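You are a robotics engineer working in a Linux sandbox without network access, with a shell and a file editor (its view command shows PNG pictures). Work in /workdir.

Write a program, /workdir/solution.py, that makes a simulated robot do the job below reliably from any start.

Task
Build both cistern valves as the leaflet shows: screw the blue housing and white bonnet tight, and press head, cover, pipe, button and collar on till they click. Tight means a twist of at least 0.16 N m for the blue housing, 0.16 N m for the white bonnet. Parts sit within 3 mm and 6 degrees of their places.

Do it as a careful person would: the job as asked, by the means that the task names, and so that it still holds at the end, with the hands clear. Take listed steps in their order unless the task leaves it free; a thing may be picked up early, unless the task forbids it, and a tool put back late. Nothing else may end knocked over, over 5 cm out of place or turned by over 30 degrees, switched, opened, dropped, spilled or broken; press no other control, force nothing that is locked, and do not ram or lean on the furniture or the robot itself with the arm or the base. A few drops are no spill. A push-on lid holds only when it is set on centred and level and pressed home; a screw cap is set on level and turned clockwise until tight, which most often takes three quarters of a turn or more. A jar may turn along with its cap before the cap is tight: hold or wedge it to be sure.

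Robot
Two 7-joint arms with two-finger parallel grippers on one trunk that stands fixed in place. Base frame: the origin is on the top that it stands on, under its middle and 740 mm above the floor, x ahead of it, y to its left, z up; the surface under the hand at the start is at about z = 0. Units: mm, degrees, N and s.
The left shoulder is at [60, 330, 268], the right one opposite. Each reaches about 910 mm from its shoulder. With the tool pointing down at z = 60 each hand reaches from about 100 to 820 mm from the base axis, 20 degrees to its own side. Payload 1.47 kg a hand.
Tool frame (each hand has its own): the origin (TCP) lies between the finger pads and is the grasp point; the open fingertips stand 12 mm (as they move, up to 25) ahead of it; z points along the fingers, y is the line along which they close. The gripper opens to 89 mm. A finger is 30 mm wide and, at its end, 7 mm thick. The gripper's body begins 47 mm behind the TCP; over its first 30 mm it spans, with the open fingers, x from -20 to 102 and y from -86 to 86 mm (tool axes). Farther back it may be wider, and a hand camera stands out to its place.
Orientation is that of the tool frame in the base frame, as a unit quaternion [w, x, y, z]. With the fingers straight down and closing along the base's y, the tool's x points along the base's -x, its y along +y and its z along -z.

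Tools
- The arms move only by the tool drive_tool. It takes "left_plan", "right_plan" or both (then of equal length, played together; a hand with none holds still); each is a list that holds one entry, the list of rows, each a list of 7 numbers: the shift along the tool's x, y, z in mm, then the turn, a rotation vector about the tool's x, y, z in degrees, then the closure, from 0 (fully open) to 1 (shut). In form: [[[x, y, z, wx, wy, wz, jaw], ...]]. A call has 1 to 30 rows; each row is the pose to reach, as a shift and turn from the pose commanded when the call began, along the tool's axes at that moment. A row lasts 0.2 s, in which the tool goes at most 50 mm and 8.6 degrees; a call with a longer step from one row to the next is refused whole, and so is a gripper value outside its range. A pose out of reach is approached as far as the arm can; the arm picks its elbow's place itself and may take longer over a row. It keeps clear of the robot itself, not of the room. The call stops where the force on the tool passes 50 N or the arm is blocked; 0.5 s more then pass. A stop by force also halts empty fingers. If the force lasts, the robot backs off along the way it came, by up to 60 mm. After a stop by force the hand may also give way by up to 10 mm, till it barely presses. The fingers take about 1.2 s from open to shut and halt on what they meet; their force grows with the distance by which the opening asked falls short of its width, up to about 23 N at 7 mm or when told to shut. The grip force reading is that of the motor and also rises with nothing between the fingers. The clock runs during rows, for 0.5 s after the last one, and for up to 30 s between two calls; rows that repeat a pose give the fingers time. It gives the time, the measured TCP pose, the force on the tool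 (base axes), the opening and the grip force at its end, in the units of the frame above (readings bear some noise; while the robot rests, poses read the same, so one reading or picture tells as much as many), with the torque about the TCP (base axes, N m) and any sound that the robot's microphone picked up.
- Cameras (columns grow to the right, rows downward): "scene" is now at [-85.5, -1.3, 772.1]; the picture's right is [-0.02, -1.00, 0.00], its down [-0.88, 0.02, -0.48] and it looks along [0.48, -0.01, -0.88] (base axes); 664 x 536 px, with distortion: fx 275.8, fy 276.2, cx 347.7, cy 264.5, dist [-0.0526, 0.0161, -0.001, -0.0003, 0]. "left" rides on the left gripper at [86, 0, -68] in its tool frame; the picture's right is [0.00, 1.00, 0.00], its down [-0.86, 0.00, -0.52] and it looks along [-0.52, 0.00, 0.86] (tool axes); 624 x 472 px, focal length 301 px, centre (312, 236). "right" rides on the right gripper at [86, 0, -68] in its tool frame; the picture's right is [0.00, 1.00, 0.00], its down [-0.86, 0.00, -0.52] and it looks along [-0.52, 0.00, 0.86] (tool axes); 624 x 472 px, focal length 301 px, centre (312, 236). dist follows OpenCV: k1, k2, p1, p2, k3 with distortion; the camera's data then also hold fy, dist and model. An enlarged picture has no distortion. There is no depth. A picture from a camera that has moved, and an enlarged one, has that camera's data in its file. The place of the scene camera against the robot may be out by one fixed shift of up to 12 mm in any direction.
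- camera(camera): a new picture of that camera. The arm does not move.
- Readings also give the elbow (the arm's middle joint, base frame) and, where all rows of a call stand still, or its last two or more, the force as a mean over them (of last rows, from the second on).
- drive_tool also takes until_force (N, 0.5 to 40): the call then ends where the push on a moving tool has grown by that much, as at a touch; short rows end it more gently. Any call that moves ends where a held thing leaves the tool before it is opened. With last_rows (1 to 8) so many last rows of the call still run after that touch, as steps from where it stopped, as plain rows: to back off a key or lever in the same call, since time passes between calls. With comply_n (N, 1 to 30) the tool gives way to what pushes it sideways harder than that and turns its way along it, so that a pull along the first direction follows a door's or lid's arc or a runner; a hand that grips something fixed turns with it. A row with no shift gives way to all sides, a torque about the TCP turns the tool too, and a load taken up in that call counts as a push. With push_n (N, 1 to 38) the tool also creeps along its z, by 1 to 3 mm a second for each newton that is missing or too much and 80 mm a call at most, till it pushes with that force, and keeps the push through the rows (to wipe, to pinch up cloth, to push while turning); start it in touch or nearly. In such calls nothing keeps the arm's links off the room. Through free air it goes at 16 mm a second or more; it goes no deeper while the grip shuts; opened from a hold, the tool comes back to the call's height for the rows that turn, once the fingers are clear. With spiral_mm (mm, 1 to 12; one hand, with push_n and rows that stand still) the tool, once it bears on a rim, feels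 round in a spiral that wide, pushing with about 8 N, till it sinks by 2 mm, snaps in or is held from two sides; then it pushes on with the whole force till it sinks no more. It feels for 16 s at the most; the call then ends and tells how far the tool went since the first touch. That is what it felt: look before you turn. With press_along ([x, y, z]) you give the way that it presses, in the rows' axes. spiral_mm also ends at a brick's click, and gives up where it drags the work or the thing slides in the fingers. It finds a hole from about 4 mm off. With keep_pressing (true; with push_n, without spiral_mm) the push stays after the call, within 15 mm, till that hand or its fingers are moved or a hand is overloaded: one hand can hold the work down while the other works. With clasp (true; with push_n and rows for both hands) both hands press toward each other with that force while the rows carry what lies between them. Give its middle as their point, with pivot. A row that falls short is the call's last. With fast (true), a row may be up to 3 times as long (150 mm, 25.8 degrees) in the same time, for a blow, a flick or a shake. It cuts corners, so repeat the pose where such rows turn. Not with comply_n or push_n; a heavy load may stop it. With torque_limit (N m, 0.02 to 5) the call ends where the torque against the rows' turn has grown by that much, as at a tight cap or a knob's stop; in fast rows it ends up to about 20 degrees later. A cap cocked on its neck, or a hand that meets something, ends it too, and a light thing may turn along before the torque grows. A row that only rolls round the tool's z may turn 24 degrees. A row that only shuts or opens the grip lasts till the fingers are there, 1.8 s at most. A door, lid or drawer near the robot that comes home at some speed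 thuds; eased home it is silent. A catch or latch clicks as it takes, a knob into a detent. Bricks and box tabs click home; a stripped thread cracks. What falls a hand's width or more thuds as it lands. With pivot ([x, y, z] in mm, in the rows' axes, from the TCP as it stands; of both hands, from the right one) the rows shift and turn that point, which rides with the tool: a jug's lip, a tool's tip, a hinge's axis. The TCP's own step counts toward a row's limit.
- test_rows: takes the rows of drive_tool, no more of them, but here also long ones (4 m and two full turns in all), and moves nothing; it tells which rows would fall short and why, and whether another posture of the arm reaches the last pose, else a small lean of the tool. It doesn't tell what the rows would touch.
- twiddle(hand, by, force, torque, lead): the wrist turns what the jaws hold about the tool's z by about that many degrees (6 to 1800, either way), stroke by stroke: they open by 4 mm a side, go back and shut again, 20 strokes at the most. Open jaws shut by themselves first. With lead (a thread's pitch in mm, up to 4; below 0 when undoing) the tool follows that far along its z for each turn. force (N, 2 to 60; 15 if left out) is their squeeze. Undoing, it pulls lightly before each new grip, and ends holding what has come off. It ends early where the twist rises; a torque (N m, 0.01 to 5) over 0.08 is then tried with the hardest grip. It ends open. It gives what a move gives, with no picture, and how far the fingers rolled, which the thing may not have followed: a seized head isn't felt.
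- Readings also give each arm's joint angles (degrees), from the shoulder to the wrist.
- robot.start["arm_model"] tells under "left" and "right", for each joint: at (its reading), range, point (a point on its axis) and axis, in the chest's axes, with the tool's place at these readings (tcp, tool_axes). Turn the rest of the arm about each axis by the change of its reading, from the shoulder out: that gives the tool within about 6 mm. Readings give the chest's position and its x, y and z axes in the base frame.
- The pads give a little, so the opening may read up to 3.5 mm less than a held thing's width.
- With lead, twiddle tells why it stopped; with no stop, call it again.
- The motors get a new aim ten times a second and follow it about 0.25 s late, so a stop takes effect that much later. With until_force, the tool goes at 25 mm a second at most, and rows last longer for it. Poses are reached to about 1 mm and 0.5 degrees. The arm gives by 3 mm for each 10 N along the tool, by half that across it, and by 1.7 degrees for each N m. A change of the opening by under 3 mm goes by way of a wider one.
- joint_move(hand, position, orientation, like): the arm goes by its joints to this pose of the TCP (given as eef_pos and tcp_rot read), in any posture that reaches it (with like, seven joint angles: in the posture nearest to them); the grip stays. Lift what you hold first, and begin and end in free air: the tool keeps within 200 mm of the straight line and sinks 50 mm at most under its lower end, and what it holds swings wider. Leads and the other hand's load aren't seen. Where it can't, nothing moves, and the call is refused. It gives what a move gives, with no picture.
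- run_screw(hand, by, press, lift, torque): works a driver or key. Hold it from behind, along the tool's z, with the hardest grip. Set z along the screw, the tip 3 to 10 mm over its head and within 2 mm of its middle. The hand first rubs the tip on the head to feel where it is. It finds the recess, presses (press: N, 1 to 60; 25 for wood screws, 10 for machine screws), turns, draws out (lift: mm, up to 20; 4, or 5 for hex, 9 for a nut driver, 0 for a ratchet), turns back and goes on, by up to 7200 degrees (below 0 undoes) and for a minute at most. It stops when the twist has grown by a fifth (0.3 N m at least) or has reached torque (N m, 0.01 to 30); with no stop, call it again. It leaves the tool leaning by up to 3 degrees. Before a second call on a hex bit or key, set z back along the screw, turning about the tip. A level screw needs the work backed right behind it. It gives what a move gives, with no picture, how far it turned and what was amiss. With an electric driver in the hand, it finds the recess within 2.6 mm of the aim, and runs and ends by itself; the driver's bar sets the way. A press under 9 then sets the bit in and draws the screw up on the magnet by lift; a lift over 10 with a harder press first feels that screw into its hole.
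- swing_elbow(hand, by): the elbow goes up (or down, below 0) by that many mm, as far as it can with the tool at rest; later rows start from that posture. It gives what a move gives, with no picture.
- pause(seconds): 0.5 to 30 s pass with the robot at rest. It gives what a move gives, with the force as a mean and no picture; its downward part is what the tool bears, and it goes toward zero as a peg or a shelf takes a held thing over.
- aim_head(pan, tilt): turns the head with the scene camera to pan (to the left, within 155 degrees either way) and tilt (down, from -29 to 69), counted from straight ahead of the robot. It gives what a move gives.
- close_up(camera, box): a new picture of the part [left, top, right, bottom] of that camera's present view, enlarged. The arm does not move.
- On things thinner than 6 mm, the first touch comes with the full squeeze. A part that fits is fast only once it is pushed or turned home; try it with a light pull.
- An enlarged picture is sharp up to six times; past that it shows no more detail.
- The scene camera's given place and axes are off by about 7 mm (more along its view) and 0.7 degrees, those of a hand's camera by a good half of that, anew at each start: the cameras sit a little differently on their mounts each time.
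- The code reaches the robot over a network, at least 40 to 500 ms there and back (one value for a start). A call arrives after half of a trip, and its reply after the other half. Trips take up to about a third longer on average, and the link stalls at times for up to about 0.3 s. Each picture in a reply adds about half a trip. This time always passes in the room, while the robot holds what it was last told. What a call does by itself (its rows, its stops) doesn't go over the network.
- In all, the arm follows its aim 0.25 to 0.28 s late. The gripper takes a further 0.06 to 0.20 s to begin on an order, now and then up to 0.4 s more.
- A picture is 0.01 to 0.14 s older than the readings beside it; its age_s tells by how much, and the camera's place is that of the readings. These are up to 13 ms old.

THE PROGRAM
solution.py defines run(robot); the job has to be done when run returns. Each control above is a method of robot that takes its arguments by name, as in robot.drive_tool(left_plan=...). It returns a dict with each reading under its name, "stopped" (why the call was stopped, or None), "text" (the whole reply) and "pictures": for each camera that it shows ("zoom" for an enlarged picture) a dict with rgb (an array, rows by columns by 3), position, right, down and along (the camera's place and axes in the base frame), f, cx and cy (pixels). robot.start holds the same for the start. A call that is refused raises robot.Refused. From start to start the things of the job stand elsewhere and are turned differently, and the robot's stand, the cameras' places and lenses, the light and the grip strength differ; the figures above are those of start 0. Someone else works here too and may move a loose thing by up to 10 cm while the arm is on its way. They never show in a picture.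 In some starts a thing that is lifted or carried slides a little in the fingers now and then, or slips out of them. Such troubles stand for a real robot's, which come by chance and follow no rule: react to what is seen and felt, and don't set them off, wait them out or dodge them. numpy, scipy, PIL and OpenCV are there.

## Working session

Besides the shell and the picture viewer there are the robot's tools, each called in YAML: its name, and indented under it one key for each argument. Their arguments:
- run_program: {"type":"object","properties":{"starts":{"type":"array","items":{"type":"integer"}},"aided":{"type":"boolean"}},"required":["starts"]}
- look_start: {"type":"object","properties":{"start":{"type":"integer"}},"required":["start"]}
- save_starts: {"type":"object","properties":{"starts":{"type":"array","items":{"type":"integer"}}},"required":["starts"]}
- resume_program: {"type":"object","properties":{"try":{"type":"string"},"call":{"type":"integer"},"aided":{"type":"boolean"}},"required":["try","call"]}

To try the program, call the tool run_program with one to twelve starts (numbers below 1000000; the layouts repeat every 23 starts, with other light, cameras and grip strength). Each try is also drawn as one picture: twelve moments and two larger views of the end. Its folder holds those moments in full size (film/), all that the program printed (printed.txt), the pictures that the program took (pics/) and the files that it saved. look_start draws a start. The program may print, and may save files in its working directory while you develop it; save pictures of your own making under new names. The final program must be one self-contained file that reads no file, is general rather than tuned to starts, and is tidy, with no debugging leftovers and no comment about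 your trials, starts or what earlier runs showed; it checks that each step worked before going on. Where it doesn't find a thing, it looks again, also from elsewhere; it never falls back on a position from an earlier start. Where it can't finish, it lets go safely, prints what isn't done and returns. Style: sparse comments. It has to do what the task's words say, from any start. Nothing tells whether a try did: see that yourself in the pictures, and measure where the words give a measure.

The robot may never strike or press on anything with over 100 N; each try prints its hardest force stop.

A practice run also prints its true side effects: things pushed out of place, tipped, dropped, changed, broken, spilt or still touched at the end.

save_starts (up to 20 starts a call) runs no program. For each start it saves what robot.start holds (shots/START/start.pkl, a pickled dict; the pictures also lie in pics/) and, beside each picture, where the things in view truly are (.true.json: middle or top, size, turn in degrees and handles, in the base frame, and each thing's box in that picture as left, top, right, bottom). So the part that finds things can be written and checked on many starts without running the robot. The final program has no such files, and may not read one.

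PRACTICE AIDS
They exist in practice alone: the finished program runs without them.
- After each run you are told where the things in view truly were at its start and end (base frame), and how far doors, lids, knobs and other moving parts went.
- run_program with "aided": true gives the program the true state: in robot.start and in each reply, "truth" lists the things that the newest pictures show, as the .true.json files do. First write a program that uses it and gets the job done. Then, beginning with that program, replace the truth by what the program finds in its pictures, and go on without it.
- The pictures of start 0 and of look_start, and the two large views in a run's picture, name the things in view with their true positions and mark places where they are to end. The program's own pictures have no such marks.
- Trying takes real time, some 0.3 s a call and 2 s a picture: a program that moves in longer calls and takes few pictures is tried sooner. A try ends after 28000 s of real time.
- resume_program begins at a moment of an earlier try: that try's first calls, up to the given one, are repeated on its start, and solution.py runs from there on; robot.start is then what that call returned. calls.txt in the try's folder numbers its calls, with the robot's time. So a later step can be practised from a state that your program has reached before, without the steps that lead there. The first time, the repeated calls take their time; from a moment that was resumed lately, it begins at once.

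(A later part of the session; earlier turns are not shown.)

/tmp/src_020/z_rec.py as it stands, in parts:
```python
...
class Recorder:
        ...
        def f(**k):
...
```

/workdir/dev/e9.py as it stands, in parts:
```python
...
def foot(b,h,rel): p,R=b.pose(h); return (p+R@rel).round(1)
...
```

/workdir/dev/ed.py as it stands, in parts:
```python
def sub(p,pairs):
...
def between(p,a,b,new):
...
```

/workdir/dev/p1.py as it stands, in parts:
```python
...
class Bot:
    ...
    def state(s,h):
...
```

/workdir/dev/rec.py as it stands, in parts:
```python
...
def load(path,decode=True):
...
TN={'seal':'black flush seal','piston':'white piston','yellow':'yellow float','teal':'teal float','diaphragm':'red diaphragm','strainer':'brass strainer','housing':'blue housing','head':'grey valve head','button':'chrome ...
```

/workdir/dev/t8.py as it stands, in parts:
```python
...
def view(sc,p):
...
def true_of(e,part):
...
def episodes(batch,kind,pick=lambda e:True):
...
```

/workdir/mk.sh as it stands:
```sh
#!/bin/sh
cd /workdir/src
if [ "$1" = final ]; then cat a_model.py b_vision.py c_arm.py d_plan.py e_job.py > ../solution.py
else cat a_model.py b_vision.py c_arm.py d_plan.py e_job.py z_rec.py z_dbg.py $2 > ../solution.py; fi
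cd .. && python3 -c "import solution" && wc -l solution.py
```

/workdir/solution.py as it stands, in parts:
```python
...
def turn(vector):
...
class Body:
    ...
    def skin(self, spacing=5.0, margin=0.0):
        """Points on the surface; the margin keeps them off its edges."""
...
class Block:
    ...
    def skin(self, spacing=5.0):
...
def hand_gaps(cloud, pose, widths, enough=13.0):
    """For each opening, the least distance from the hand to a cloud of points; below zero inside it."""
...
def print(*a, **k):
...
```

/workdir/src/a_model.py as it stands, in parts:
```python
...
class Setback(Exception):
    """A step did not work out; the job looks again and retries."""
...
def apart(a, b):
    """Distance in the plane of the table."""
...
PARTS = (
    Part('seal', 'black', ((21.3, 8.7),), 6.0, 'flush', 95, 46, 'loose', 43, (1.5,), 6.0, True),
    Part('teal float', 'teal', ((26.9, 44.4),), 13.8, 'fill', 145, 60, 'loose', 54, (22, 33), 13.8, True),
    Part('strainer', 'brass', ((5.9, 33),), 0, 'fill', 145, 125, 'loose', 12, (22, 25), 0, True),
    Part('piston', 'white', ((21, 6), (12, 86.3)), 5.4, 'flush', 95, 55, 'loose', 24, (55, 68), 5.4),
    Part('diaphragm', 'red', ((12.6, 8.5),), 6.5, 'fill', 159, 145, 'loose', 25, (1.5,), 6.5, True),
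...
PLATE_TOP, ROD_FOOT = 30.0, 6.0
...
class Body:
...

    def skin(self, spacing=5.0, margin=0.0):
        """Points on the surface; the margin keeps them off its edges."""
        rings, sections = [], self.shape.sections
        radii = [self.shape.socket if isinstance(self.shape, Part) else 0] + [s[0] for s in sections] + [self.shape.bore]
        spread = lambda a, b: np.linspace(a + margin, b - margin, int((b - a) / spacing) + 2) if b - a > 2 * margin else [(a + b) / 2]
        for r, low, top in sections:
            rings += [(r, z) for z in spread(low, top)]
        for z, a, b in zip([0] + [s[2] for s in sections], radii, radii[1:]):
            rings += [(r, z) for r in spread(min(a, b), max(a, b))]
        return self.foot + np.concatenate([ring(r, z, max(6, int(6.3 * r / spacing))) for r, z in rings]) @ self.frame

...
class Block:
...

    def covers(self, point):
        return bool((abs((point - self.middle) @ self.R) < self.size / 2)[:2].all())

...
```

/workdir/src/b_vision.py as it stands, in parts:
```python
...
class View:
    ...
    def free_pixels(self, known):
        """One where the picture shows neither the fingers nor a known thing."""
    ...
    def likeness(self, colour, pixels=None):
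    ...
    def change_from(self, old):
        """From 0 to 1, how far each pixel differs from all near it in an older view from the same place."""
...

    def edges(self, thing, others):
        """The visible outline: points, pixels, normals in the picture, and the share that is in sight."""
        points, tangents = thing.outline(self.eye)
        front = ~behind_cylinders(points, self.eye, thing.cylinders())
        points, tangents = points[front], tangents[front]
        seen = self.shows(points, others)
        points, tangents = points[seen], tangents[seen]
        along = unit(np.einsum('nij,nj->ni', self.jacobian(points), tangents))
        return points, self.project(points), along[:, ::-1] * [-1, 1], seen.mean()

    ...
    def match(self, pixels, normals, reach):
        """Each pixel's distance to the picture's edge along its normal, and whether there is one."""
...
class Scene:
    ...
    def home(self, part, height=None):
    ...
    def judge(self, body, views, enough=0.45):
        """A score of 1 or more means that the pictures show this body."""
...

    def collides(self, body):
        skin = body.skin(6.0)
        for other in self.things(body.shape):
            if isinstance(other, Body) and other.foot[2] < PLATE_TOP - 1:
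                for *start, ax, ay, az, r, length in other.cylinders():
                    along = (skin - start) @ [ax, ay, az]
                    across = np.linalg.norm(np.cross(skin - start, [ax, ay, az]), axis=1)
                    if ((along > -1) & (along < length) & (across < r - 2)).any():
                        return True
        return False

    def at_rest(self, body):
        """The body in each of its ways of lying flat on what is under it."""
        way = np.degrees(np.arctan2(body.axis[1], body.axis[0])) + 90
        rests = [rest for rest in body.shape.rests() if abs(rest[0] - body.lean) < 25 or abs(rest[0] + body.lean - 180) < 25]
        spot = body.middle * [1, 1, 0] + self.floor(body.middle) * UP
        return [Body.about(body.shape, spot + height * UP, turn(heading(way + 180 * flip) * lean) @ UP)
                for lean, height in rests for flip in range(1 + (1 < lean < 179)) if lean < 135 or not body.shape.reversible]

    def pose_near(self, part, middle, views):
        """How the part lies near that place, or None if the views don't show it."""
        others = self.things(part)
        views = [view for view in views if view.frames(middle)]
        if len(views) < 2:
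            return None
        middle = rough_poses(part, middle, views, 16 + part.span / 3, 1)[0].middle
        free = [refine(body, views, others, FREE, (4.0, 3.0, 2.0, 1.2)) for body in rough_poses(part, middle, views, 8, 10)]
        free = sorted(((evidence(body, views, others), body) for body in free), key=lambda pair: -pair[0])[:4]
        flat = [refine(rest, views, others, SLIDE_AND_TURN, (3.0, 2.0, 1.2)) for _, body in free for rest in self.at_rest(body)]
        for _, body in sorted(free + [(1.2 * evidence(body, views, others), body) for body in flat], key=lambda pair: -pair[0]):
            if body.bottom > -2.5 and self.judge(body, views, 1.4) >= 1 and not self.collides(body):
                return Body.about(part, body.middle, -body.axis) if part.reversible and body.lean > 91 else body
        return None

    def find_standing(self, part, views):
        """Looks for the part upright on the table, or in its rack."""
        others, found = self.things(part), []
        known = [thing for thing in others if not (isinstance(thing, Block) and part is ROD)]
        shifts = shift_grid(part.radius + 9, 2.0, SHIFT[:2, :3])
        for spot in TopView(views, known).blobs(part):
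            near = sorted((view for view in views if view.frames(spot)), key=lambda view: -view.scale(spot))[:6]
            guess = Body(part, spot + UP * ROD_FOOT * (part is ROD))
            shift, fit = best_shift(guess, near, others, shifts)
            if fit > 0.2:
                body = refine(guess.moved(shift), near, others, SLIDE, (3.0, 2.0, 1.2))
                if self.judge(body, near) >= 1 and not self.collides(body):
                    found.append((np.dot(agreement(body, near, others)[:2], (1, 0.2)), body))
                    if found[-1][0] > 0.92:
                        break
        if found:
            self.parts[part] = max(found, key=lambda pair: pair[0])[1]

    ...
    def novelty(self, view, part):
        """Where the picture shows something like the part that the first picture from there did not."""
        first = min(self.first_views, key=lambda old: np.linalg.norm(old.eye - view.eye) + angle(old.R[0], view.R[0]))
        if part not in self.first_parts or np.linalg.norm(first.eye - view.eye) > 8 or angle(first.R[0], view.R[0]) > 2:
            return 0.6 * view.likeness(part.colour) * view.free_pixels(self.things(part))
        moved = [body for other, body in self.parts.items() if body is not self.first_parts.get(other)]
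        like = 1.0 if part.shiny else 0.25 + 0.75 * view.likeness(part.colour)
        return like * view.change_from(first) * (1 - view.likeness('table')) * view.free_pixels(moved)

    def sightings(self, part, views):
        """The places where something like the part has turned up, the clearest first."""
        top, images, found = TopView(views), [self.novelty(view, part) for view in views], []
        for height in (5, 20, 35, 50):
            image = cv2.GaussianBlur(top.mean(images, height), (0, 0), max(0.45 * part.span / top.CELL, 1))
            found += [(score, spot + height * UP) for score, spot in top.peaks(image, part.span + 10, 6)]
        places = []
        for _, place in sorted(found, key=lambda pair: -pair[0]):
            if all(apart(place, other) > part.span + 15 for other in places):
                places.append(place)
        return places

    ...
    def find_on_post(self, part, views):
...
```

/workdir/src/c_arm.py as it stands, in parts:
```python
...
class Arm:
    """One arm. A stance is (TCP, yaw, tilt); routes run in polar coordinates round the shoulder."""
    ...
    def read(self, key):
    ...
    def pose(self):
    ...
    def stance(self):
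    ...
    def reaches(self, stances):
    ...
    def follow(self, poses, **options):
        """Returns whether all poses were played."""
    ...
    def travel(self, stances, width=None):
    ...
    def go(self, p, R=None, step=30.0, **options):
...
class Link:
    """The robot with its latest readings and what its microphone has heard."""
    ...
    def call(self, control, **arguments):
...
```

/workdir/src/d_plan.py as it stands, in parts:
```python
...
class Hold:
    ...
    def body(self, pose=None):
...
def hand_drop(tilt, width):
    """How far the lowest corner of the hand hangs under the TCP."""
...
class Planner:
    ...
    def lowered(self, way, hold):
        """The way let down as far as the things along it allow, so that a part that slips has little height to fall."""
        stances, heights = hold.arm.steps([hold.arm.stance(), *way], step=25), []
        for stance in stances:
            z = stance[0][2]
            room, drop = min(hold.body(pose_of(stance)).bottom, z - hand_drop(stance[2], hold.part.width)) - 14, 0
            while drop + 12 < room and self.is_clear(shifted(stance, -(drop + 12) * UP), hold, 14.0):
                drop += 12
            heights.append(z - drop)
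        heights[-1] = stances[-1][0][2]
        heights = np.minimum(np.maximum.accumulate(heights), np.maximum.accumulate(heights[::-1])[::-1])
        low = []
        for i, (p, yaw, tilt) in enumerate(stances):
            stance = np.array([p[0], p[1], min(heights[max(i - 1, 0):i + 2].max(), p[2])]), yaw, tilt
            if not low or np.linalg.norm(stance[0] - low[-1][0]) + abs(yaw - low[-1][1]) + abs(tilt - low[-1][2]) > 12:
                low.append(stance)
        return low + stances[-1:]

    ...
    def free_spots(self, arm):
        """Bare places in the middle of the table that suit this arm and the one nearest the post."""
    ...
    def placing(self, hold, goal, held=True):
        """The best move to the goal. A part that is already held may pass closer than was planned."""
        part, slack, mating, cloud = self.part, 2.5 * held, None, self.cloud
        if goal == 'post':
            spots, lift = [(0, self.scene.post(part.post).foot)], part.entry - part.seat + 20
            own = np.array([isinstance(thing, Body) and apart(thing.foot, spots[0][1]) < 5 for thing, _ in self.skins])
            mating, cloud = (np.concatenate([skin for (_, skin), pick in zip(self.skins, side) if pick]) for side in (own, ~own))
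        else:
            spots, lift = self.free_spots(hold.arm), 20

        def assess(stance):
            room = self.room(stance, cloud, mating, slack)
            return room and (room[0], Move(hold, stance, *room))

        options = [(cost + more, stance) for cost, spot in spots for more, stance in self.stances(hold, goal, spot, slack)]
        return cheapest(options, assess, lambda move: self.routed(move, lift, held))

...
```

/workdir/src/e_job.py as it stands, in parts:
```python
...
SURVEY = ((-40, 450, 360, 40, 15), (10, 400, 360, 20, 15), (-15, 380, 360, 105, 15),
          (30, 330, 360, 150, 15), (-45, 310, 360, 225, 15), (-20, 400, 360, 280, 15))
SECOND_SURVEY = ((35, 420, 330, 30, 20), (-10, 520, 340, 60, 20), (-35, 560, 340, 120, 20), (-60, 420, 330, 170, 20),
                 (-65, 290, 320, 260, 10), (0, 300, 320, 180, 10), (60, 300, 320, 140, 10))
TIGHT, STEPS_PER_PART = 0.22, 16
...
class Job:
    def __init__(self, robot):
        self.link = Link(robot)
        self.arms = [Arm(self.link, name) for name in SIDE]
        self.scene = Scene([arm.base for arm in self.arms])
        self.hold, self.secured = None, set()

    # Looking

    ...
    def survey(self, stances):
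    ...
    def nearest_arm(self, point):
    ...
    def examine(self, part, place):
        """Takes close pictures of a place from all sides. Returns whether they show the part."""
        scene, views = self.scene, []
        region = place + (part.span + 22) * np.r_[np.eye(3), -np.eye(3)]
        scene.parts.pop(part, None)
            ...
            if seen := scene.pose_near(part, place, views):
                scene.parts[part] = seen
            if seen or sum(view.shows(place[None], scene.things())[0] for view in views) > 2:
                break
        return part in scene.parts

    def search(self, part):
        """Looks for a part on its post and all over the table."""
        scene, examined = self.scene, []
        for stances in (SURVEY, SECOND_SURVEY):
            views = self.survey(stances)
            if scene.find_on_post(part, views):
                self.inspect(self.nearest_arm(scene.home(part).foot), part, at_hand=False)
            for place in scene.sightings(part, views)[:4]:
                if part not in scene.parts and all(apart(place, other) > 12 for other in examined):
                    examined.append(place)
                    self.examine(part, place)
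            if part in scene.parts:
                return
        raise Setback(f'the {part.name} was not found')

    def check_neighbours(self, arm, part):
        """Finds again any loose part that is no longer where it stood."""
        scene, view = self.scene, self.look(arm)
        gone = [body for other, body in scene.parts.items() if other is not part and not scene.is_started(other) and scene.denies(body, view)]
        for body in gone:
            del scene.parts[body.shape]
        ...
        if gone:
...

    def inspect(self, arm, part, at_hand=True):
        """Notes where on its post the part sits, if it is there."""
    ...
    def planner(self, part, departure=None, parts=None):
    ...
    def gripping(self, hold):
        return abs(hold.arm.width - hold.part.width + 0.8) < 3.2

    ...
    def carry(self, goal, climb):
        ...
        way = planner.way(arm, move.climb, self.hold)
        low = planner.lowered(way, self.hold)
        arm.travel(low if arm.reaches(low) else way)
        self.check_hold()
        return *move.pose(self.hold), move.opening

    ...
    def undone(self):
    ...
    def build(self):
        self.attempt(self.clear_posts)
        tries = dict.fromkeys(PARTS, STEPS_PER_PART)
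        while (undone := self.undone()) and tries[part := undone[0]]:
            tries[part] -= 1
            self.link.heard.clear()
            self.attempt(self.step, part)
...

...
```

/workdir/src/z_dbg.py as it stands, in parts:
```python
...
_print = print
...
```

```bash
cd /workdir; cat dev/rec.py; python3 - <<'E'
import sys; sys.path.insert(0,'/workdir/dev')
from rec import load
import numpy as np
import solution as S
for i,(name,k,r,tag) in enumerate(load('/workdir/runs/021_start33',False)):
    if i==825: p0=np.array(r['right_eef_pos']); w,x,y,z=r['right_tcp_rot']; R0=S.Rotation.from_quat([x,y,z,w]).as_matrix()
    if i==828: rows=np.array(k['right_plan'][0]); print(r['text'][-700:]); break
Body,Block,PART=S.Body,S.Block,S.PART
things={'rod':Body(S.ROD,(420,-172,6)),'rack':Block(S.RACK,(420,-200),0),'plate':Block(S.PLATE,(295,-100),0),'cover':Body(PART['cover'],(295,-145,169)),'bonnet':Body(PART['bonnet'],(295,-145,133)),'teal':Body(PART['teal float'],(295,-145,60))}
for j,row in enumerate(rows):
    p=p0+R0@row[:3]; R=R0@S.turn(row[3:6])
    print(j+1,p.round(0),{n:round(next(S.hand_gaps(t.skin(3.0),(p,R),[18],60))) for n,t in things.items()}, (p+R@[92,0,-80]).round())
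E
```

```text
import pickle,cv2,numpy as np,glob
def load(path,decode=True):
    if not path.endswith('.pkl'): path+='/rec.pkl'
    f=open(path,'rb')
    while True:
        try: name,k,r,tag=pickle.load(f)
        except (EOFError,pickle.UnpicklingError): return
        if decode: dec(r)
        yield name,k,r,tag
def dec(r):
    for p in (r.get('pictures') or {}).values():
        if isinstance(p['rgb'],bytes): p['rgb']=cv2.imdecode(np.frombuffer(p['rgb'],np.uint8),1)
    return r
TN={'seal':'black flush seal','piston':'white piston','yellow':'yellow float','teal':'teal float','diaphragm':'red diaphragm','strainer':'brass strainer','housing':'blue housing','head':'grey valve head','button':'chrome push button','collar':'button collar','bonnet':'white bonnet','cover':'green cover','pipe':'purple refill pipe','spring':'button spring','rod':'orange push rod'}
t_eef_pos: [379.9, -306.6, 70.1]
right_tcp_rot: [0.128, 0.699, 0.691, -0.132]
right_contact_force: [-0.7, -1.1, 4.0]
right_torque: [-0.05, 0.03, 0.02]
right_gripper_width: 17.8
right_grip_force: 28.0
right_joint angles: [74.6, -11.0, -60.6, 152.1, -41.8, 48.3, -41.8]
right_elbow: [96.5, -371.3, 562.2]
right joints allow a turn about the tool's z of: [220.0, -150.0]
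chest position: [0.1, 0.0, 268.2]
chest axes: [[1.0, 0.0, 0.0001], [0.0, 1.0, 0.0], [-0.0001, 0.0, 1.0]]
head pan, tilt: [-5.3, 62.8]
stops so far: 1, the hardest at 50 N
stopped in row 25 (right hand): the force on the tool passed its limit at 50 N (the readings are from after the stop); the commanded pose is now the measured one
1 [ 245. -165.   81.] {'rod': 60, 'rack': 60, 'plate': 22, 'cover': 4, 'bonnet': 7, 'teal': 0} [ 133. -144.  124.]
2 [ 245. -165.  102.] {'rod': 60, 'rack': 60, 'plate': 43, 'cover': 11, 'bonnet': 18, 'teal': 0} [ 133. -144.  145.]
3 [ 245. -165.  125.] {'rod': 60, 'rack': 60, 'plate': 60, 'cover': 22, 'bonnet': 13, 'teal': 1} [ 133. -144.  168.]
4 [ 245. -165.  148.] {'rod': 60, 'rack': 60, 'plate': 60, 'cover': 17, 'bonnet': 6, 'teal': 23} [ 133. -144.  191.]
5 [ 245. -165.  171.] {'rod': 60, 'rack': 60, 'plate': 60, 'cover': 12, 'bonnet': 5, 'teal': 44} [ 133. -144.  214.]
6 [ 245. -165.  194.] {'rod': 60, 'rack': 60, 'plate': 60, 'cover': 7, 'bonnet': 8, 'teal': 60} [ 133. -144.  237.]
7 [ 245. -165.  217.] {'rod': 60, 'rack': 60, 'plate': 60, 'cover': 14, 'bonnet': 25, 'teal': 60} [ 133. -144.  260.]
8 [ 245. -165.  240.] {'rod': 60, 'rack': 60, 'plate': 60, 'cover': 35, 'bonnet': 45, 'teal': 60} [ 133. -144.  283.]
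9 [ 255. -148.  240.] {'rod': 60, 'rack': 60, 'plate': 60, 'cover': 32, 'bonnet': 42, 'teal': 60} [ 143. -127.  283.]
10 [ 270. -158.  240.] {'rod': 60, 'rack': 60, 'plate': 60, 'cover': 26, 'bonnet': 36, 'teal': 60} [ 161. -122.  282.]
11 [ 283. -168.  239.] {'rod': 60, 'rack': 60, 'plate': 60, 'cover': 25, 'bonnet': 33, 'teal': 60} [ 180. -119.  282.]
12 [ 297. -180.  239.] {'rod': 60, 'rack': 60, 'plate': 60, 'cover': 25, 'bonnet': 34, 'teal': 60} [ 201. -118.  282.]
13 [ 309. -193.  239.] {'rod': 60, 'rack': 60, 'plate': 60, 'cover': 31, 'bonnet': 42, 'teal': 60} [ 222. -120.  282.]
14 [ 321. -207.  215.] {'rod': 60, 'rack': 60, 'plate': 60, 'cover': 37, 'bonnet': 41, 'teal': 60} [ 244. -123.  258.]
15 [ 333. -221.  179.] {'rod': 60, 'rack': 60, 'plate': 60, 'cover': 22, 'bonnet': 32, 'teal': 60} [ 266. -128.  222.]
16 [ 343. -237.  179.] {'rod': 60, 'rack': 60, 'plate': 60, 'cover': 15, 'bonnet': 25, 'teal': 60} [ 289. -136.  222.]
17 [ 353. -254.  179.] {'rod': 60, 'rack': 60, 'plate': 60, 'cover': 15, 'bonnet': 23, 'teal': 60} [ 312. -147.  222.]
18 [ 361. -271.  179.] {'rod': 60, 'rack': 60, 'plate': 60, 'cover': 15, 'bonnet': 26, 'teal': 60} [ 334. -160.  222.]
19 [ 368. -289.  179.] {'rod': 60, 'rack': 60, 'plate': 60, 'cover': 34, 'bonnet': 43, 'teal': 60} [ 356. -176.  222.]
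20 [ 370. -294.  147.] {'rod': 60, 'rack': 60, 'plate': 60, 'cover': 34, 'bonnet': 35, 'teal': 60} [ 361. -180.  190.]
21 [ 372. -298.  115.] {'rod': 44, 'rack': 60, 'plate': 60, 'cover': 39, 'bonnet': 37, 'teal': 48} [ 366. -184.  157.]
22 [ 373. -303.   82.] {'rod': 31, 'rack': 54, 'plate': 60, 'cover': 53, 'bonnet': 44, 'teal': 42} [ 372. -189.  125.]
23 [ 375. -308.   50.] {'rod': 25, 'rack': 45, 'plate': 45, 'cover': 48, 'bonnet': 51, 'teal': 45} [ 377. -194.   93.]
24 [ 380. -327.   50.] {'rod': 17, 'rack': 48, 'plate': 57, 'cover': 60, 'bonnet': 60, 'teal': 60} [ 396. -214.   93.]
25 [ 384. -347.   50.] {'rod': 36, 'rack': 48, 'plate': 60, 'cover': 60, 'bonnet': 60, 'teal': 60} [ 415. -237.   93.]
26 [ 387. -368.   50.] {'rod': 59, 'rack': 48, 'plate': 60, 'cover': 60, 'bonnet': 60, 'teal': 60} [ 431. -263.   93.]
27 [ 388. -389.   50.] {'rod': 60, 'rack': 51, 'plate': 60, 'cover': 60, 'bonnet': 60, 'teal': 60} [ 445. -290.   93.]
```

```bash
cd /workdir; python3 - <<'E'
import sys; sys.path.insert(0,'/workdir/dev')
from rec import load
import numpy as np
for i,(name,k,r,tag) in enumerate(load('/workdir/runs/021_start33',False)):
    if i==828: rows=np.round(k['right_plan'][0],3).tolist(); break
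src=open('/workdir/src/x_probe.py').read(); print(src)
open('/workdir/src/x_probe.py','w').write('''

ROWS = %r
def run(robot):
    link = Link(robot); arm = Arm(link, 'right'); p0, R0 = arm.pose(); arm.jaw = 1.0
    poses = [(p0 + R0 @ r[:3], R0 @ turn(r[3:6])) for r in np.array(ROWS)]
    def shot(tag):
        link.call('close_up', camera='scene', box=[340, 150, 560, 330]); link.call('camera', camera='right')
        _print(tag, arm.pose()[0], arm.read('contact_force'), arm.read('torque'), link.state['stopped'])
    arm.follow(poses[:19]); shot(19)
    for k in range(19, 27):
        ok = arm.go(*poses[k], step=6, until_force=6); shot(k + 1)
        if not ok: break
''' % rows)
E
./mk.sh dev x_probe.py; sed -n '824,830p' runs/021_start33/calls.txt
```

```text
def run(robot):
    job = Job(robot); L, R = job.arms
    for a in job.arms: job.park(a)
    _print(L.read('joint angles'), L.read('elbow'))
    for b in (-130, -90, -50, -15):
        for r in (160, 200, 240, 280):
            out = []
            for z in (40, 200):
                for roll in (25, 70, 120, 180, 240, 300):
                    p = L.base + r * heading(b) + z * UP
                    way = R.over((p, R.yaw_at(p, roll), 0), 260)
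                    out.append('Y' if R.reaches(way) else '.')
                out.append(' ')
            _print(b, r, ''.join(out))

1947 solution.py
824 1508.3 s drive_tool
825 1510.1 s drive_tool
826 1510.7 s test_rows
827 1511.3 s test_rows
828 1517.0 s drive_tool
829 1518.5 s drive_tool
830 1520.4 s drive_tool
```

resume_program:
  try: "021_start33"
  call: 827
  aided: true

```text
start 33: the program ran to its end; ended at 1548 s after 29 calls; force stops 0; side effects: none; picture: runs/022_start33/film.png
truly, at the start (base frame, mm): black flush seal middle [323.0, 309.0, 5.0], turned 92.0 degrees; white piston middle [508.0, 108.0, 44.0], turned -60.0 degrees; yellow float middle [137.0, 140.0, 15.0], turned -105.0 degrees; orange push rod middle [420.0, -172.0, 59.0], turned -90.0 degrees; button spring middle [265.0, 221.0, 11.0], turned -135.0 degrees; teal float middle [204.0, -94.0, 23.0], turned -70.0 degrees; brass strainer middle [411.0, 36.0, 17.0], turned 171.0 degrees; red diaphragm middle [126.0, -165.0, 5.0], turned 136.0 degrees; blue housing middle [108.0, -62.0, 59.0], turned 87.0 degrees; grey valve head middle [416.0, 237.0, 15.0], turned -79.0 degrees; chrome push button middle [304.0, 43.0, 9.0], turned -122.0 degrees; button collar middle [201.0, 22.0, 21.0], turned 122.0 degrees; white bonnet middle [297.0, -379.0, 23.0], turned 87.0 degrees; green cover middle [441.0, -299.0, 9.0], turned 69.0 degrees; purple refill pipe middle [411.0, -70.0, 30.0], turned -99.0 degrees; leaflet middle [671.0, -207.0, 133.0], turned -86.0 degrees
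truly, at the end (base frame, mm): black flush seal middle [294.0, -40.0, 51.0], turned 3.0 degrees; white piston middle [295.0, -40.0, 99.0], turned -115.0 degrees; orange push rod middle [420.0, -172.0, 59.0], turned -90.0 degrees; button spring middle [265.0, 221.0, 11.0], turned -135.0 degrees; teal float middle [295.0, -144.0, 83.0], turned -157.0 degrees; brass strainer middle [295.0, -145.0, 142.0], turned 121.0 degrees; blue housing middle [295.0, -40.0, 89.0], turned 96.0 degrees; grey valve head middle [295.0, -40.0, 155.0], turned -123.0 degrees; chrome push button middle [304.0, 43.0, 9.0], turned -122.0 degrees; button collar middle [201.0, 22.0, 21.0], turned 122.0 degrees; white bonnet middle [295.0, -145.0, 156.0], turned 83.0 degrees; green cover middle [295.0, -145.0, 178.0], turned 108.0 degrees; purple refill pipe middle [92.0, -255.0, 30.0], turned -172.0 degrees; leaflet middle [671.0, -207.0, 133.0], turned -86.0 degrees
19 [ 265.6 -157.2  239.2] [-0.3, 0.1, 0.3] [-0.01, -0.04, 0.0] stopped in row 12 (right hand): the held thing left the tool; the commanded pose is now the measured one
20 [ 370.5 -292.7  147. ] [0.4, 0.4, -0.8] [-0.01, 0.03, 0.01] None
21 [ 372.1 -298.1  114.1] [-0.7, 0.9, -0.4] [0.0, 0.02, 0.0] None
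22 [ 373.5 -303.2   81.7] [0.4, 0.3, 0.0] [0.02, 0.0, -0.01] None
23 [ 374.3 -308.8   50.1] [0.0, -0.2, -0.1] [-0.01, 0.03, -0.02] None
24 [ 380.5 -327.2   49.7] [-0.1, -0.1, 0.1] [0.03, -0.01, -0.06] None
25 [ 384.6 -347.2   49.1] [0.3, -0.3, -0.8] [-0.01, 0.01, -0.02] None
26 [ 387.  -367.3   49.4] [-0.5, 0.1, 1.1] [-0.01, 0.03, 0.06] None
27 [ 388.1 -388.7   49.4] [0.9, 0.3, 0.3] [0.0, 0.01, 0.02] None
```

```bash
cd /workdir; cat dev/epi.py; echo ------; cat dev/t11.py; echo -----; cat dev/t8.py; cat dev/ed.py; ls -la dev/*.pkl; nproc; free -g
```

```text
"""episodes of search/examine -> dev/epi_BATCH.pkl"""
import re,sys,glob,ast,pickle,numpy as np
sys.path.insert(0,'/workdir/dev')
from rec import *
out=[]
for d in sorted(glob.glob(f'/workdir/runs/{sys.argv[1]}_*')):
    eps=[]; s0=e0=None; seen=set(); trial=0
    for l in open(d+'/log.txt'):
        m=re.match(r' *(\d+) +[\d.]+ +(.*)',l)
        if not m: continue
        n,t=int(m[1]),m[2]
        if t.startswith('= calibrate'):
            mounts=dict(zip(('left','right'),[ast.literal_eval(x) for x in re.findall(r'\[[^\]]*,[^\]]*,[^\]]*,[^\]]*,[^\]]*\]',t)]))
            q=re.search(r'\](\[[^\]]*\])(\S+)',t); plate=(ast.literal_eval(q[1]),float(q[2])); nsurvey=n
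        if t.startswith('TRIAL'): trial+=1
        if t.startswith('> search'): s0=n; part=t[9:].strip(); k=0
        if t.startswith('= sightings') and s0 is not None:
            k+=1; key=(trial,part,k,re.search(r'TRUE (\[.*?\])',t)[1] if 'TRUE' in t else '')
            if key not in seen: seen.add(key); eps.append(dict(kind='search',part=part,a=s0,b=n,round=k,log=t))
        if t.startswith('> examine'): e0=n; q=re.match(r'> examine <(.*?) (\[.*?\]) lean (\S+)>',t); ep=q[1]; guess=(ast.literal_eval(q[2]),float(q[3]))
        if t.startswith('< examine'):
            key=(trial,ep,tuple(np.round(np.array(guess[0])/15)))
            if key not in seen: seen.add(key); eps.append(dict(kind='examine',part=ep,a=e0,b=n,guess=guess,log=t))
    truth={}; pics=[]; survey=[]; state=None
    for i,(name,k,r,tag) in enumerate(load(d,False)):
        if 'left_eef_pos' in r: state=r
        for t in r.get('truth') or []: truth[t['name']]=dict(t,call=i)
        if name in('camera','close_up'):
            a=k['camera']; p=(i,name,a,list(r['pictures'].values())[0],state[a+'_eef_pos'],state[a+'_tcp_rot'],state[a+'_gripper_width'],k.get('box'))
            pics.append(p)
            if i<=nsurvey and name=='camera': survey.append(p)
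        for e in eps:
            if e['b']==i:
                e.update(run=d.split('/')[-1],truth=dict(truth),pics=[p for p in pics if p[0]>e['a'] and p[1]==('camera' if e['kind']=='search' else 'close_up')])
    out.append(dict(run=d.split('/')[-1],mounts=mounts,plate=plate,survey=survey,eps=[e for e in eps if 'pics' in e]))
    print(d,len(eps))
pickle.dump(out,open(f'/workdir/dev/epi_{sys.argv[1]}.pkl','wb'))
------
import sys; sys.path.insert(0,'/workdir/dev')
from t8 import *
for sc,e,part,views in episodes(sys.argv[1],'search',lambda e:e['round']==2):
    m,tilt=true_of(e,part); run=[r for r in sc.__dict__.setdefault('_r',[])]
    sc.first_views=sc.survey
    first={}
    for p,b in sc.parts.items():
        t=e['truth'][TN[p.name.split()[0]]]
        if np.linalg.norm(np.array(t['centre'][:2])-START[e['run']][p.name][:2])<4 if (START:=globals().get('START') or {d.split('/')[-1]:{m[1]:np.array(eval(m[2])) for m in __import__('re').finditer(r'sightings (.*?) \[\d+\].*?TRUE (\[.*?\])',open(d+'/log.txt').read()[:9000])} for d in __import__('glob').glob('/workdir/runs/%s_*'%sys.argv[1])}) and p.name in START[e['run']] else False: first[p]=b
    sc.first_parts=first
    t=time.time(); pl=sc.sightings(part,views[3:]); t=time.time()-t
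    d=[round(float(apart(q,m))) for q in pl[:5]]
    print(e['run'],e['b'],part.name,len(views)-3,len(first),m,tilt,d,pl and pl[0].round(),round(t),flush=True)
-----
import sys,pickle,time
sys.path.insert(0,'/workdir/dev')
from rec import TN
for f in ('a_model','b_vision'): exec(open(f'/workdir/src/{f}.py').read())
def pic(p): return dict(p,rgb=cv2.imdecode(np.frombuffer(p['rgb'],np.uint8),1))
def view(sc,p):
    q=p[5]; return View(pic(p[3]),sc.cameras[p[2]],(np.array(p[4]),Rotation.from_quat(q[1:]+q[:1]).as_matrix()),p[6])
def true_of(e,part):
    t=e['truth'].get(TN[part.name.split()[0]]); return t and (np.array(t['centre'],float),t['tilt'])
def episodes(batch,kind,pick=lambda e:True):
    for run in pickle.load(open(f'/workdir/dev/epi_{batch}.pkl','rb')):
        eps=[e for e in run['eps'] if e['kind']==kind and pick(e)]
        if not eps: continue
        sc=Scene([np.array([60,330,0.]),np.array([60,-330,0.])]); sc.plate=Block(PLATE,*run['plate'])
        for n,m in run['mounts'].items(): sc.cameras[n].mount=np.array(m)
        sc.survey=[view(sc,p) for p in run['survey']]; sc.find_furniture(sc.survey)
        for e in eps:
            part=PART[e['part']]; sc.parts={}
            for p in PARTS:
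                t=true_of(e,p)
                if t and p is not part and t[0][2]>0 and (t[1]<12 or t[1]>168): sc.parts[p]=Body.about(p,t[0]-0.4*UP,UP*(1 if t[1]<90 else -1))
            yield sc,e,part,[view(sc,p) for p in e['pics']]
def err(body,e,part):
    m,tilt=true_of(e,part); dl=abs(body.lean-tilt)
    if part.reversible: dl=min(dl,abs(180-body.lean-tilt))
    return float(np.linalg.norm(body.middle-m)),float(dl)
if __name__=='__main__':
    for sc,e,part,views in episodes(sys.argv[1],'examine'):
        m,tilt=true_of(e,part); g=e['guess']
        if abs(tilt-g[1])>5 or 'False' in e['log']: print(e['run'],e['b'],part.name,len(views),g,m,tilt,e['log'][13:18])
def sub(p,pairs):
    p='/workdir/src/'+p+'.py'; s=open(p).read()
    for a,b in pairs:
        assert a in s,(p,a[:70])
        s=s.replace(a,b)
    open(p,'w').write(s)
def between(p,a,b,new):
    p='/workdir/src/'+p+'.py'; s=open(p).read(); i=s.index(a); j=s.index(b,i) if b else len(s)
    open(p,'w').write(s[:i]+new+s[j:])
-rw-r--r-- 1 agent agent      2228 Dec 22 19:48 dev/awk.pkl
-rw-r--r-- 1 agent agent      1846 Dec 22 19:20 dev/ba.pkl
-rw-r--r-- 1 agent agent 291582116 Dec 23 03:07 dev/epi_020.pkl
-rw-r--r-- 1 agent agent  48745885 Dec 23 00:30 dev/track_018.pkl
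-rw-r--r-- 1 agent agent     53814 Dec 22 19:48 dev/truth.pkl
2
               total        used        free      shared  buff/cache   available
Mem:               3           0           3           0           0           3
Swap:              0           0           0
```

```bash
cd /workdir; python3 - <<'E'
s=open('dev/epi.py').read()
s=s.replace("""q=re.match(r'> examine <(.*?) (\\[.*?\\]) lean (\\S+)>',t); ep=q[1]; guess=(ast.literal_eval(q[2]),float(q[3]))""","""q=re.match(r'> examine (.*?) (\\[.*?\\])',t); ep=q[1]; guess=(ast.literal_eval(q[2]),0)""")
s=s.replace("""b=n,round=k,log=t))""","""b=n,round=k,log=t))
            s0=None""")
s=s.replace("        if name in('camera','close_up'):","        if i==nsurvey: first=dict(truth)\n        if name in('camera','close_up'):")
s=s.replace("survey=survey,","survey=survey,first=first,")
open('dev/epi.py','w').write(s)
s=open('dev/t8.py').read()
s=s.replace("            yield sc,e","""            sc.first_views=sc.survey; f=run.get('first',{})
            sc.first_parts={p:sc.parts.get(p) for p in PARTS if (t:=f.get(TN[p.name.split()[0]])) and (p is part or np.linalg.norm(np.array(t['centre'])-true_of(e,p)[0])<4)}
            yield sc,e""")
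open('dev/t8.py','w').write(s)
open('dev/t11.py','w').write('''import sys; sys.path.insert(0,'/workdir/dev')
from t8 import *
for sc,e,part,views in episodes(sys.argv[1],'search',lambda e:len(sys.argv)<3 or PART[e['part']].shiny):
    m,tilt=true_of(e,part)
    t=time.time(); pl=sc.sightings(part,views); t=time.time()-t
    d=[round(float(apart(q,m))) for q in pl[:6]]
    print(e['run'],e['b'],part.name,len(views),m,tilt,d,pl and pl[0].round(),round(t),flush=True)
''')
E
python3 dev/epi.py 021; python3 dev/t11.py 021
```

```text
/workdir/runs/021_start16 24
/workdir/runs/021_start17 14
/workdir/runs/021_start18 17
/workdir/runs/021_start19 27
/workdir/runs/021_start30 5
/workdir/runs/021_start33 32
021_start16 115 seal 12 [341. 136.   5.] 0 [2, 343, 153, 367, 382, 457] [340. 134.   5.] 1
021_start16 256 piston 12 [201. -72.  44.] 0 [11, 278, 145, 437, 558, 822] [190. -73.   5.] 1
021_start16 360 yellow float 12 [321. 211.  15.] 0 [14, 463, 347, 467, 401, 349] [313. 200.  20.] 1
021_start16 450 bonnet 12 [ 182. -202.   23.] 0 [10, 159, 546, 73, 405, 216] [ 172. -202.   20.] 1
021_start16 554 cover 12 [ 322. -311.    9.] 180 [1, 57, 181, 262, 316, 464] [ 322. -310.    5.] 1
021_start16 608 pipe 12 [ 268. -361.   12.] 95 [6, 324, 236, 571, 675, 679] [ 268. -355.    5.] 1
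021_start16 840 spring 12 [448. -60.  11.] 0 [2, 146, 120, 192, 358, 769] [448. -58.   5.] 1
021_start16 927 button 12 [146.  -8.   9.] 180 [1, 223, 187, 380, 364, 256] [145.  -7.  20.] 1
021_start16 1068 collar 12 [187.  76.  21.] 180 [4, 261, 188, 202, 339, 289] [184.  74.  35.] 1
021_start17 126 seal 12 [392. 258.   5.] 0 [2, 423, 538, 559, 470, 807] [394. 257.   5.] 1
021_start17 213 teal float 12 [491.  81.  27.] 90 [5, 152, 458, 767, 458, 680] [496.  83.  20.] 1
021_start18 172 strainer 12 [445.  36.  17.] 0 [1, 752, 765, 671, 723, 70] [445.  35.  20.] 1
021_start18 324 bonnet 12 [ 375. -111.   21.] 90 [1, 94, 876, 170, 393, 433] [ 376. -112.   20.] 1
021_start18 466 housing 12 [445. 210.  28.] 90 [4, 623, 272, 307, 274, 367] [448. 212.  20.] 1
021_start18 578 cover 12 [202. -38.   9.] 0 [3, 126, 161, 432, 219, 415] [205. -37.   5.] 1
021_start18 715 rod 12 [393.  -8.  19.] 73 [5, 466, 734, 662, 703, 470] [388. -10.  35.] 1
021_start18 972 button 12 [504.  23.   9.] 0 [191, 1, 177, 225, 494, 646] [325. -43.   5.] 1
021_start19 122 seal 12 [155.   2.   5.] 0 [11, 187, 160, 638, 442, 248] [166.   2.   5.] 1
021_start19 209 teal float 12 [ 373. -199.   34.] 48 [6, 401, 688, 503, 551, 929] [ 367. -199.   35.] 1
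021_start19 340 piston 12 [390. -37.  44.] 0 [605, 125, 423, 316, 248, 360] [-140.  254.   35.] 1
021_start19 546 yellow float 12 [274. 161.  15.] 0 [3, 590, 465, 301, 530, 523] [271. 161.   5.] 1
021_start19 731 head 12 [295. -40. 156.] 0 [430, 338, 36, 103, 413, 455] [ 637. -301.   35.] 1
021_start19 821 rod 12 [333. -68.   4.] 90 [379, 301, 87, 426, 28, 814] [ 634. -298.   20.] 1
021_start30 199 bonnet 12 [ 341. -252.   23.] 0 [4, 170, 266, 759, 535, 551] [ 337. -253.   20.] 1
021_start30 443 spring 12 [257. -69.  41.] 0 [96, 157, 105, 101, 250, 486] [352. -85.   5.] 1
021_start33 118 seal 12 [349. 254.   5.] 0 [0, 427, 385, 364, 823, 738] [349. 254.   5.] 1
021_start33 207 teal float 12 [205. -95.  23.] 0 [15, 556, 204, 367, 217, 311] [ 211. -109.    5.] 1
021_start33 290 strainer 12 [384. -55.   6.] 90 [2, 293, 124, 95, 248, 122] [382. -55.   5.] 1
021_start33 425 piston 12 [398.  55.  17.] 96 [9, 203, 608, 369, 575, 405] [394.  47.   5.] 1
021_start33 539 diaphragm 12 [ 218. -123.    5.] 0 [4, 107, 120, 138, 232, 512] [ 214. -121.    5.] 1
021_start33 715 head 12 [425. 208.  15.] 0 [11, 257, 449, 355, 580, 472] [427. 197.  20.] 1
021_start33 807 pipe 12 [ 280. -172.   42.] 95 [18, 260, 142, 658, 345, 473] [ 298. -175.   35.] 1
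021_start33 994 button 12 [364.  40.   9.] 180 [3, 183, 78, 310, 343, 337] [367.  41.   5.] 1
021_start33 1137 collar 12 [179.  51.  21.] 180 [2, 240, 149, 175, 429, 324] [178.  53.  35.] 1
021_start33 1203 collar 12 [180.  54.  21.] 180 [8, 153, 241, 176, 377, 430] [172.  56.  20.] 1
021_start33 1269 collar 12 [183.  59.  21.] 180 [9, 244, 158, 175, 427, 732] [175.  62.  20.] 1
021_start33 1335 collar 12 [184.  64.  21.] 180 [7, 160, 250, 178, 297, 202] [178.  68.  20.] 1
```

```bash
cd /workdir; cat > /tmp/e.py <<'E'
import sys; sys.path.insert(0,'/workdir/dev')
from ed import *
between('b_vision',"        moved = [body for other, body in self.parts.items() if body is not","    def sightings","""        moved = [body for other, body in self.parts.items() if body is not self.first_parts.get(other)]
        like = view.texture() if part.shiny else 0.25 + 0.75 * view.likeness(part.colour)
        change = np.maximum(view.change_from(first), 1 - view.free_pixels([self.first_parts[part]]))
        return like * change * (1 - view.likeness('table')) * view.free_pixels(moved)

""")
sub('b_vision',[("    def edges(self, thing, others):",'''    def texture(self):
        """From 0 to 1, how clearly edges run in all directions round each pixel."""
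        gx, gy = self.slopes
        xx, xy, yy = (cv2.GaussianBlur((a * b).sum(2), (0, 0), 3) for a, b in ((gx, gx), (gx, gy), (gy, gy)))
        return np.tanh(np.sqrt(np.maximum((xx + yy) / 2 - np.hypot((xx - yy) / 2, xy), 0)) / 0.8)

    def edges(self, thing, others):''')])
E
python3 /tmp/e.py; sed -i 's/sc.first_parts={p:sc.parts.get(p) for p in PARTS/sc.first_parts={p:sc.parts.get(p) or Body.about(p,np.array(t["centre"]),UP) for p in PARTS/' dev/t8.py; python3 dev/t11.py 021 | cut -c1-120
```

```text
021_start16 115 seal 12 [341. 136.   5.] 0 [2, 343, 153, 367, 382, 457] [340. 134.   5.] 1
021_start16 256 piston 12 [201. -72.  44.] 0 [8, 278, 145, 437, 558, 822] [193. -70.   5.] 1
021_start16 360 yellow float 12 [321. 211.  15.] 0 [2, 463, 347, 467, 401, 349] [319. 212.   5.] 1
021_start16 450 bonnet 12 [ 182. -202.   23.] 0 [7, 59, 159, 546, 405, 216] [ 175. -202.   20.] 1
021_start16 554 cover 12 [ 322. -311.    9.] 180 [1, 57, 181, 262, 316, 464] [ 322. -310.    5.] 1
021_start16 608 pipe 12 [ 268. -361.   12.] 95 [6, 324, 236, 571, 675, 679] [ 268. -355.    5.] 1
021_start16 840 spring 12 [448. -60.  11.] 0 [2, 351, 358, 120, 116, 139] [448. -58.  20.] 1
021_start16 927 button 12 [146.  -8.   9.] 180 [2, 218, 185, 217, 636, 247] [148.  -7.  20.] 2
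021_start16 1068 collar 12 [187.  76.  21.] 180 [4, 338, 258, 164, 188, 220] [184.  74.  35.] 2
021_start17 126 seal 12 [392. 258.   5.] 0 [2, 423, 538, 559, 470, 807] [394. 257.   5.] 1
021_start17 213 teal float 12 [491.  81.  27.] 90 [5, 152, 458, 767, 458, 680] [496.  83.  20.] 1
021_start18 172 strainer 12 [445.  36.  17.] 0 [1, 752, 765, 671, 723, 70] [445.  35.  20.] 1
021_start18 324 bonnet 12 [ 375. -111.   21.] 90 [1, 94, 876, 170, 393, 433] [ 376. -112.   20.] 1
021_start18 466 housing 12 [445. 210.  28.] 90 [4, 623, 272, 307, 274, 367] [448. 212.  20.] 1
021_start18 578 cover 12 [202. -38.   9.] 0 [3, 126, 161, 432, 219, 415] [199. -37.   5.] 1
021_start18 715 rod 12 [393.  -8.  19.] 73 [3, 466, 734, 662, 703, 470] [391. -10.  35.] 1
021_start18 972 button 12 [504.  23.   9.] 0 [1, 262, 473, 189, 644, 227] [505.  23.   5.] 1
021_start19 122 seal 12 [155.   2.   5.] 0 [1, 187, 160, 638, 442, 248] [154.   2.   5.] 1
021_start19 209 teal float 12 [ 373. -199.   34.] 48 [6, 401, 688, 503, 551, 929] [ 367. -199.   35.] 1
021_start19 340 piston 12 [390. -37.  44.] 0 [2, 605, 423, 316, 248, 360] [388. -37.   5.] 1
021_start19 546 yellow float 12 [274. 161.  15.] 0 [3, 590, 465, 301, 530, 523] [271. 161.   5.] 1
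021_start19 731 head 12 [295. -40. 156.] 0 [430, 338, 36, 103, 413, 455] [ 637. -301.   35.] 1
021_start19 821 rod 12 [333. -68.   4.] 90 [379, 301, 87, 426, 28, 814] [ 634. -298.   20.] 1
021_start30 199 bonnet 12 [ 341. -252.   23.] 0 [4, 170, 266, 759, 535, 551] [ 337. -253.   20.] 1
021_start30 443 spring 12 [257. -69.  41.] 0 [72, 160, 3, 100, 99, 172] [328. -79.  35.] 1
021_start33 118 seal 12 [349. 254.   5.] 0 [0, 427, 385, 364, 823, 738] [349. 254.   5.] 1
021_start33 207 teal float 12 [205. -95.  23.] 0 [1, 556, 204, 367, 217, 311] [205. -94.  20.] 1
021_start33 290 strainer 12 [384. -55.   6.] 90 [2, 293, 124, 95, 248, 122] [382. -55.   5.] 1
021_start33 425 piston 12 [398.  55.  17.] 96 [9, 203, 608, 369, 575, 405] [394.  47.   5.] 1
021_start33 539 diaphragm 12 [ 218. -123.    5.] 0 [4, 107, 120, 138, 232, 512] [ 214. -121.    5.] 1
021_start33 715 head 12 [425. 208.  15.] 0 [1, 257, 449, 355, 580, 472] [424. 209.  20.] 1
021_start33 807 pipe 12 [ 280. -172.   42.] 95 [18, 260, 142, 658, 345, 473] [ 298. -175.   35.] 1
021_start33 994 button 12 [364.  40.   9.] 180 [3, 341, 76, 177, 392, 496] [367.  41.  20.] 1
021_start33 1137 collar 12 [179.  51.  21.] 180 [2, 164, 204, 235, 176, 324] [181.  50.  35.] 1
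021_start33 1203 collar 12 [180.  54.  21.] 180 [6, 165, 241, 205, 176, 656] [184.  50.  35.] 1
021_start33 1269 collar 12 [183.  59.  21.] 180 [6, 173, 213, 242, 176, 589] [178.  56.  20.] 1
021_start33 1335 collar 12 [184.  64.  21.] 180 [4, 176, 176, 220, 250, 330] [181.  62.  20.] 1
```

```bash
cd /workdir; cat > /tmp/e.py <<'E'
import sys; sys.path.insert(0,'/workdir/dev')
from ed import *
between('b_vision',"    def collides(self, body):","    def at_rest",'''    def collides(self, body, views):
        """Whether the body would reach into the plate, or into a thing that is where it should be."""
        skin = body.skin(4.0)
        if any(self.plate.covers(point, -2) for point in skin[abs(skin[:, 2] - PLATE_TOP + 5) < 2.5]):
            return True
        for other in self.things(body.shape):
            if isinstance(other, Body) and other.foot[2] < PLATE_TOP - 1 and other.contains(skin, -2):
                if not isinstance(other.shape, Part) or self.judge(other, views) > 0.7:
                    return True
        return False

''')
sub('b_vision',[("self.judge(body, views, 1.4) >= 1 and not self.collides(body)","self.judge(body, views, 1.4) >= 1 and not self.collides(body, views)"),
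 ("self.judge(body, near) >= 1 and not self.collides(body)","self.judge(body, near) >= 1 and not self.collides(body, near)")])
sub('a_model',[("    def covers(self, point):\n        return bool((abs((point - self.middle) @ self.R) < self.size / 2)[:2].all())","    def covers(self, point, margin=0.0):\n        return bool((abs((point - self.middle) @ self.R) < self.size / 2 + margin)[:2].all())"),
 ("    def skin(self, spacing=5.0, margin=0.0):",'''    def contains(self, points, margin):
        x, y, z = self.frame @ (points - self.foot).T
        return any(((z > low - 1) & (z < top) & (np.hypot(x, y) < r + margin)).any() for r, low, top in self.shape.sections)

    def skin(self, spacing=5.0, margin=0.0):''')])
between('e_job',"    def search(self, part):","    def check_neighbours",'''    def search(self, part):
        """Looks for a part on its post and all over the table, first where it has not looked yet."""
        scene = self.scene
        for stances in (SURVEY, SECOND_SURVEY):
            views = self.survey(stances)
            if scene.find_on_post(part, views):
                self.inspect(self.nearest_arm(scene.home(part).foot), part, at_hand=False)
            places = scene.sightings(part, views)[:6]
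            places.sort(key=lambda place: sum(apart(place, other) < 15 for other in self.examined[part]))
            for place in places[:4]:
                if part not in scene.parts:
                    self.examined[part].append(place)
                    self.examine(part, place)
            if part in scene.parts:
                return
        self.tries[part] -= STEPS_PER_PART // 3
        raise Setback(f'the {part.name} was not found')

''')
sub('e_job',[("        self.hold, self.secured = None, set()\n","        self.hold, self.secured = None, set()\n        self.tries, self.examined = dict.fromkeys(PARTS, STEPS_PER_PART), defaultdict(list)\n"),
 ("        return abs(hold.arm.width - hold.part.width + 0.8) < 3.2","        return any(abs(hold.arm.width - 2 * r + 0.6) < 3.2 for r, _ in hold.part.steps)"),
 ("        scene.parts[part] = seen\n        if np.linalg.norm(seen","        scene.parts[part] = seen\n        self.examined[part].clear()\n        if np.linalg.norm(seen"),
 ("""        low = planner.lowered(way, self.hold)
        arm.travel(low if arm.reaches(low) else way)
""","""        if self.hold.body().lean < 35 and arm.reaches(low := planner.lowered(way, self.hold)):
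            way = low
        arm.travel(way)
"""),
 ("""        tries = dict.fromkeys(PARTS, STEPS_PER_PART)
        while (undone := self.undone()) and tries[part := undone[0]]:
            tries[part] -= 1
""","""        while (undone := self.undone()) and self.tries[part := undone[0]] > 0:
            self.tries[part] -= 1
""")])
sub('a_model',[("import re\n","import re\nfrom collections import defaultdict\n")])
sub('d_plan',[("spots, lift = self.free_spots(hold.arm), 20","spots, lift = self.free_spots(hold.arm), 12 + part.span"),
 ("hand_drop(stance[2], hold.part.width)) - 14, 0","hand_drop(stance[2], hold.part.width)) - 18, 0"),("hold, 14.0):","hold, 18.0):")])
E
python3 /tmp/e.py; ./mk.sh; cat dev/t9.py
```

```text
1951 solution.py
import sys; sys.path.insert(0,'/workdir/dev')
from t8 import *
half=int(sys.argv[2]); rng=np.random.default_rng(0); n=0
names=sys.argv[3:]
for i,(sc,e,part,views) in enumerate(episodes(sys.argv[1],'examine',lambda e:(not names or e['part'] in names) and e['b']%2==half)):
    m,tilt=true_of(e,part); g=np.array(e['guess'][0]); there=apart(g,m)<part.height/2+25
    start=m+rng.uniform(-9,9,3) if there else g+UP*part.height/2*(e['guess'][1]<5)
    t=time.time(); b=sc.pose_near(part,start,views); t=time.time()-t; n+=1
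    er=b and err(b,e,part)
    if (there and (not b or er[0]>2.5 or er[1]>3.5)) or (b and not there): print(e['run'],e['b'],part.name,len(views),'there' if there else 'ABSENT',m,tilt,b and (b.middle.round(1),round(b.lean),np.round(agreement(b,views,sc.things(part)),2)),round(t),flush=True)
print(n,'cases',t)
```

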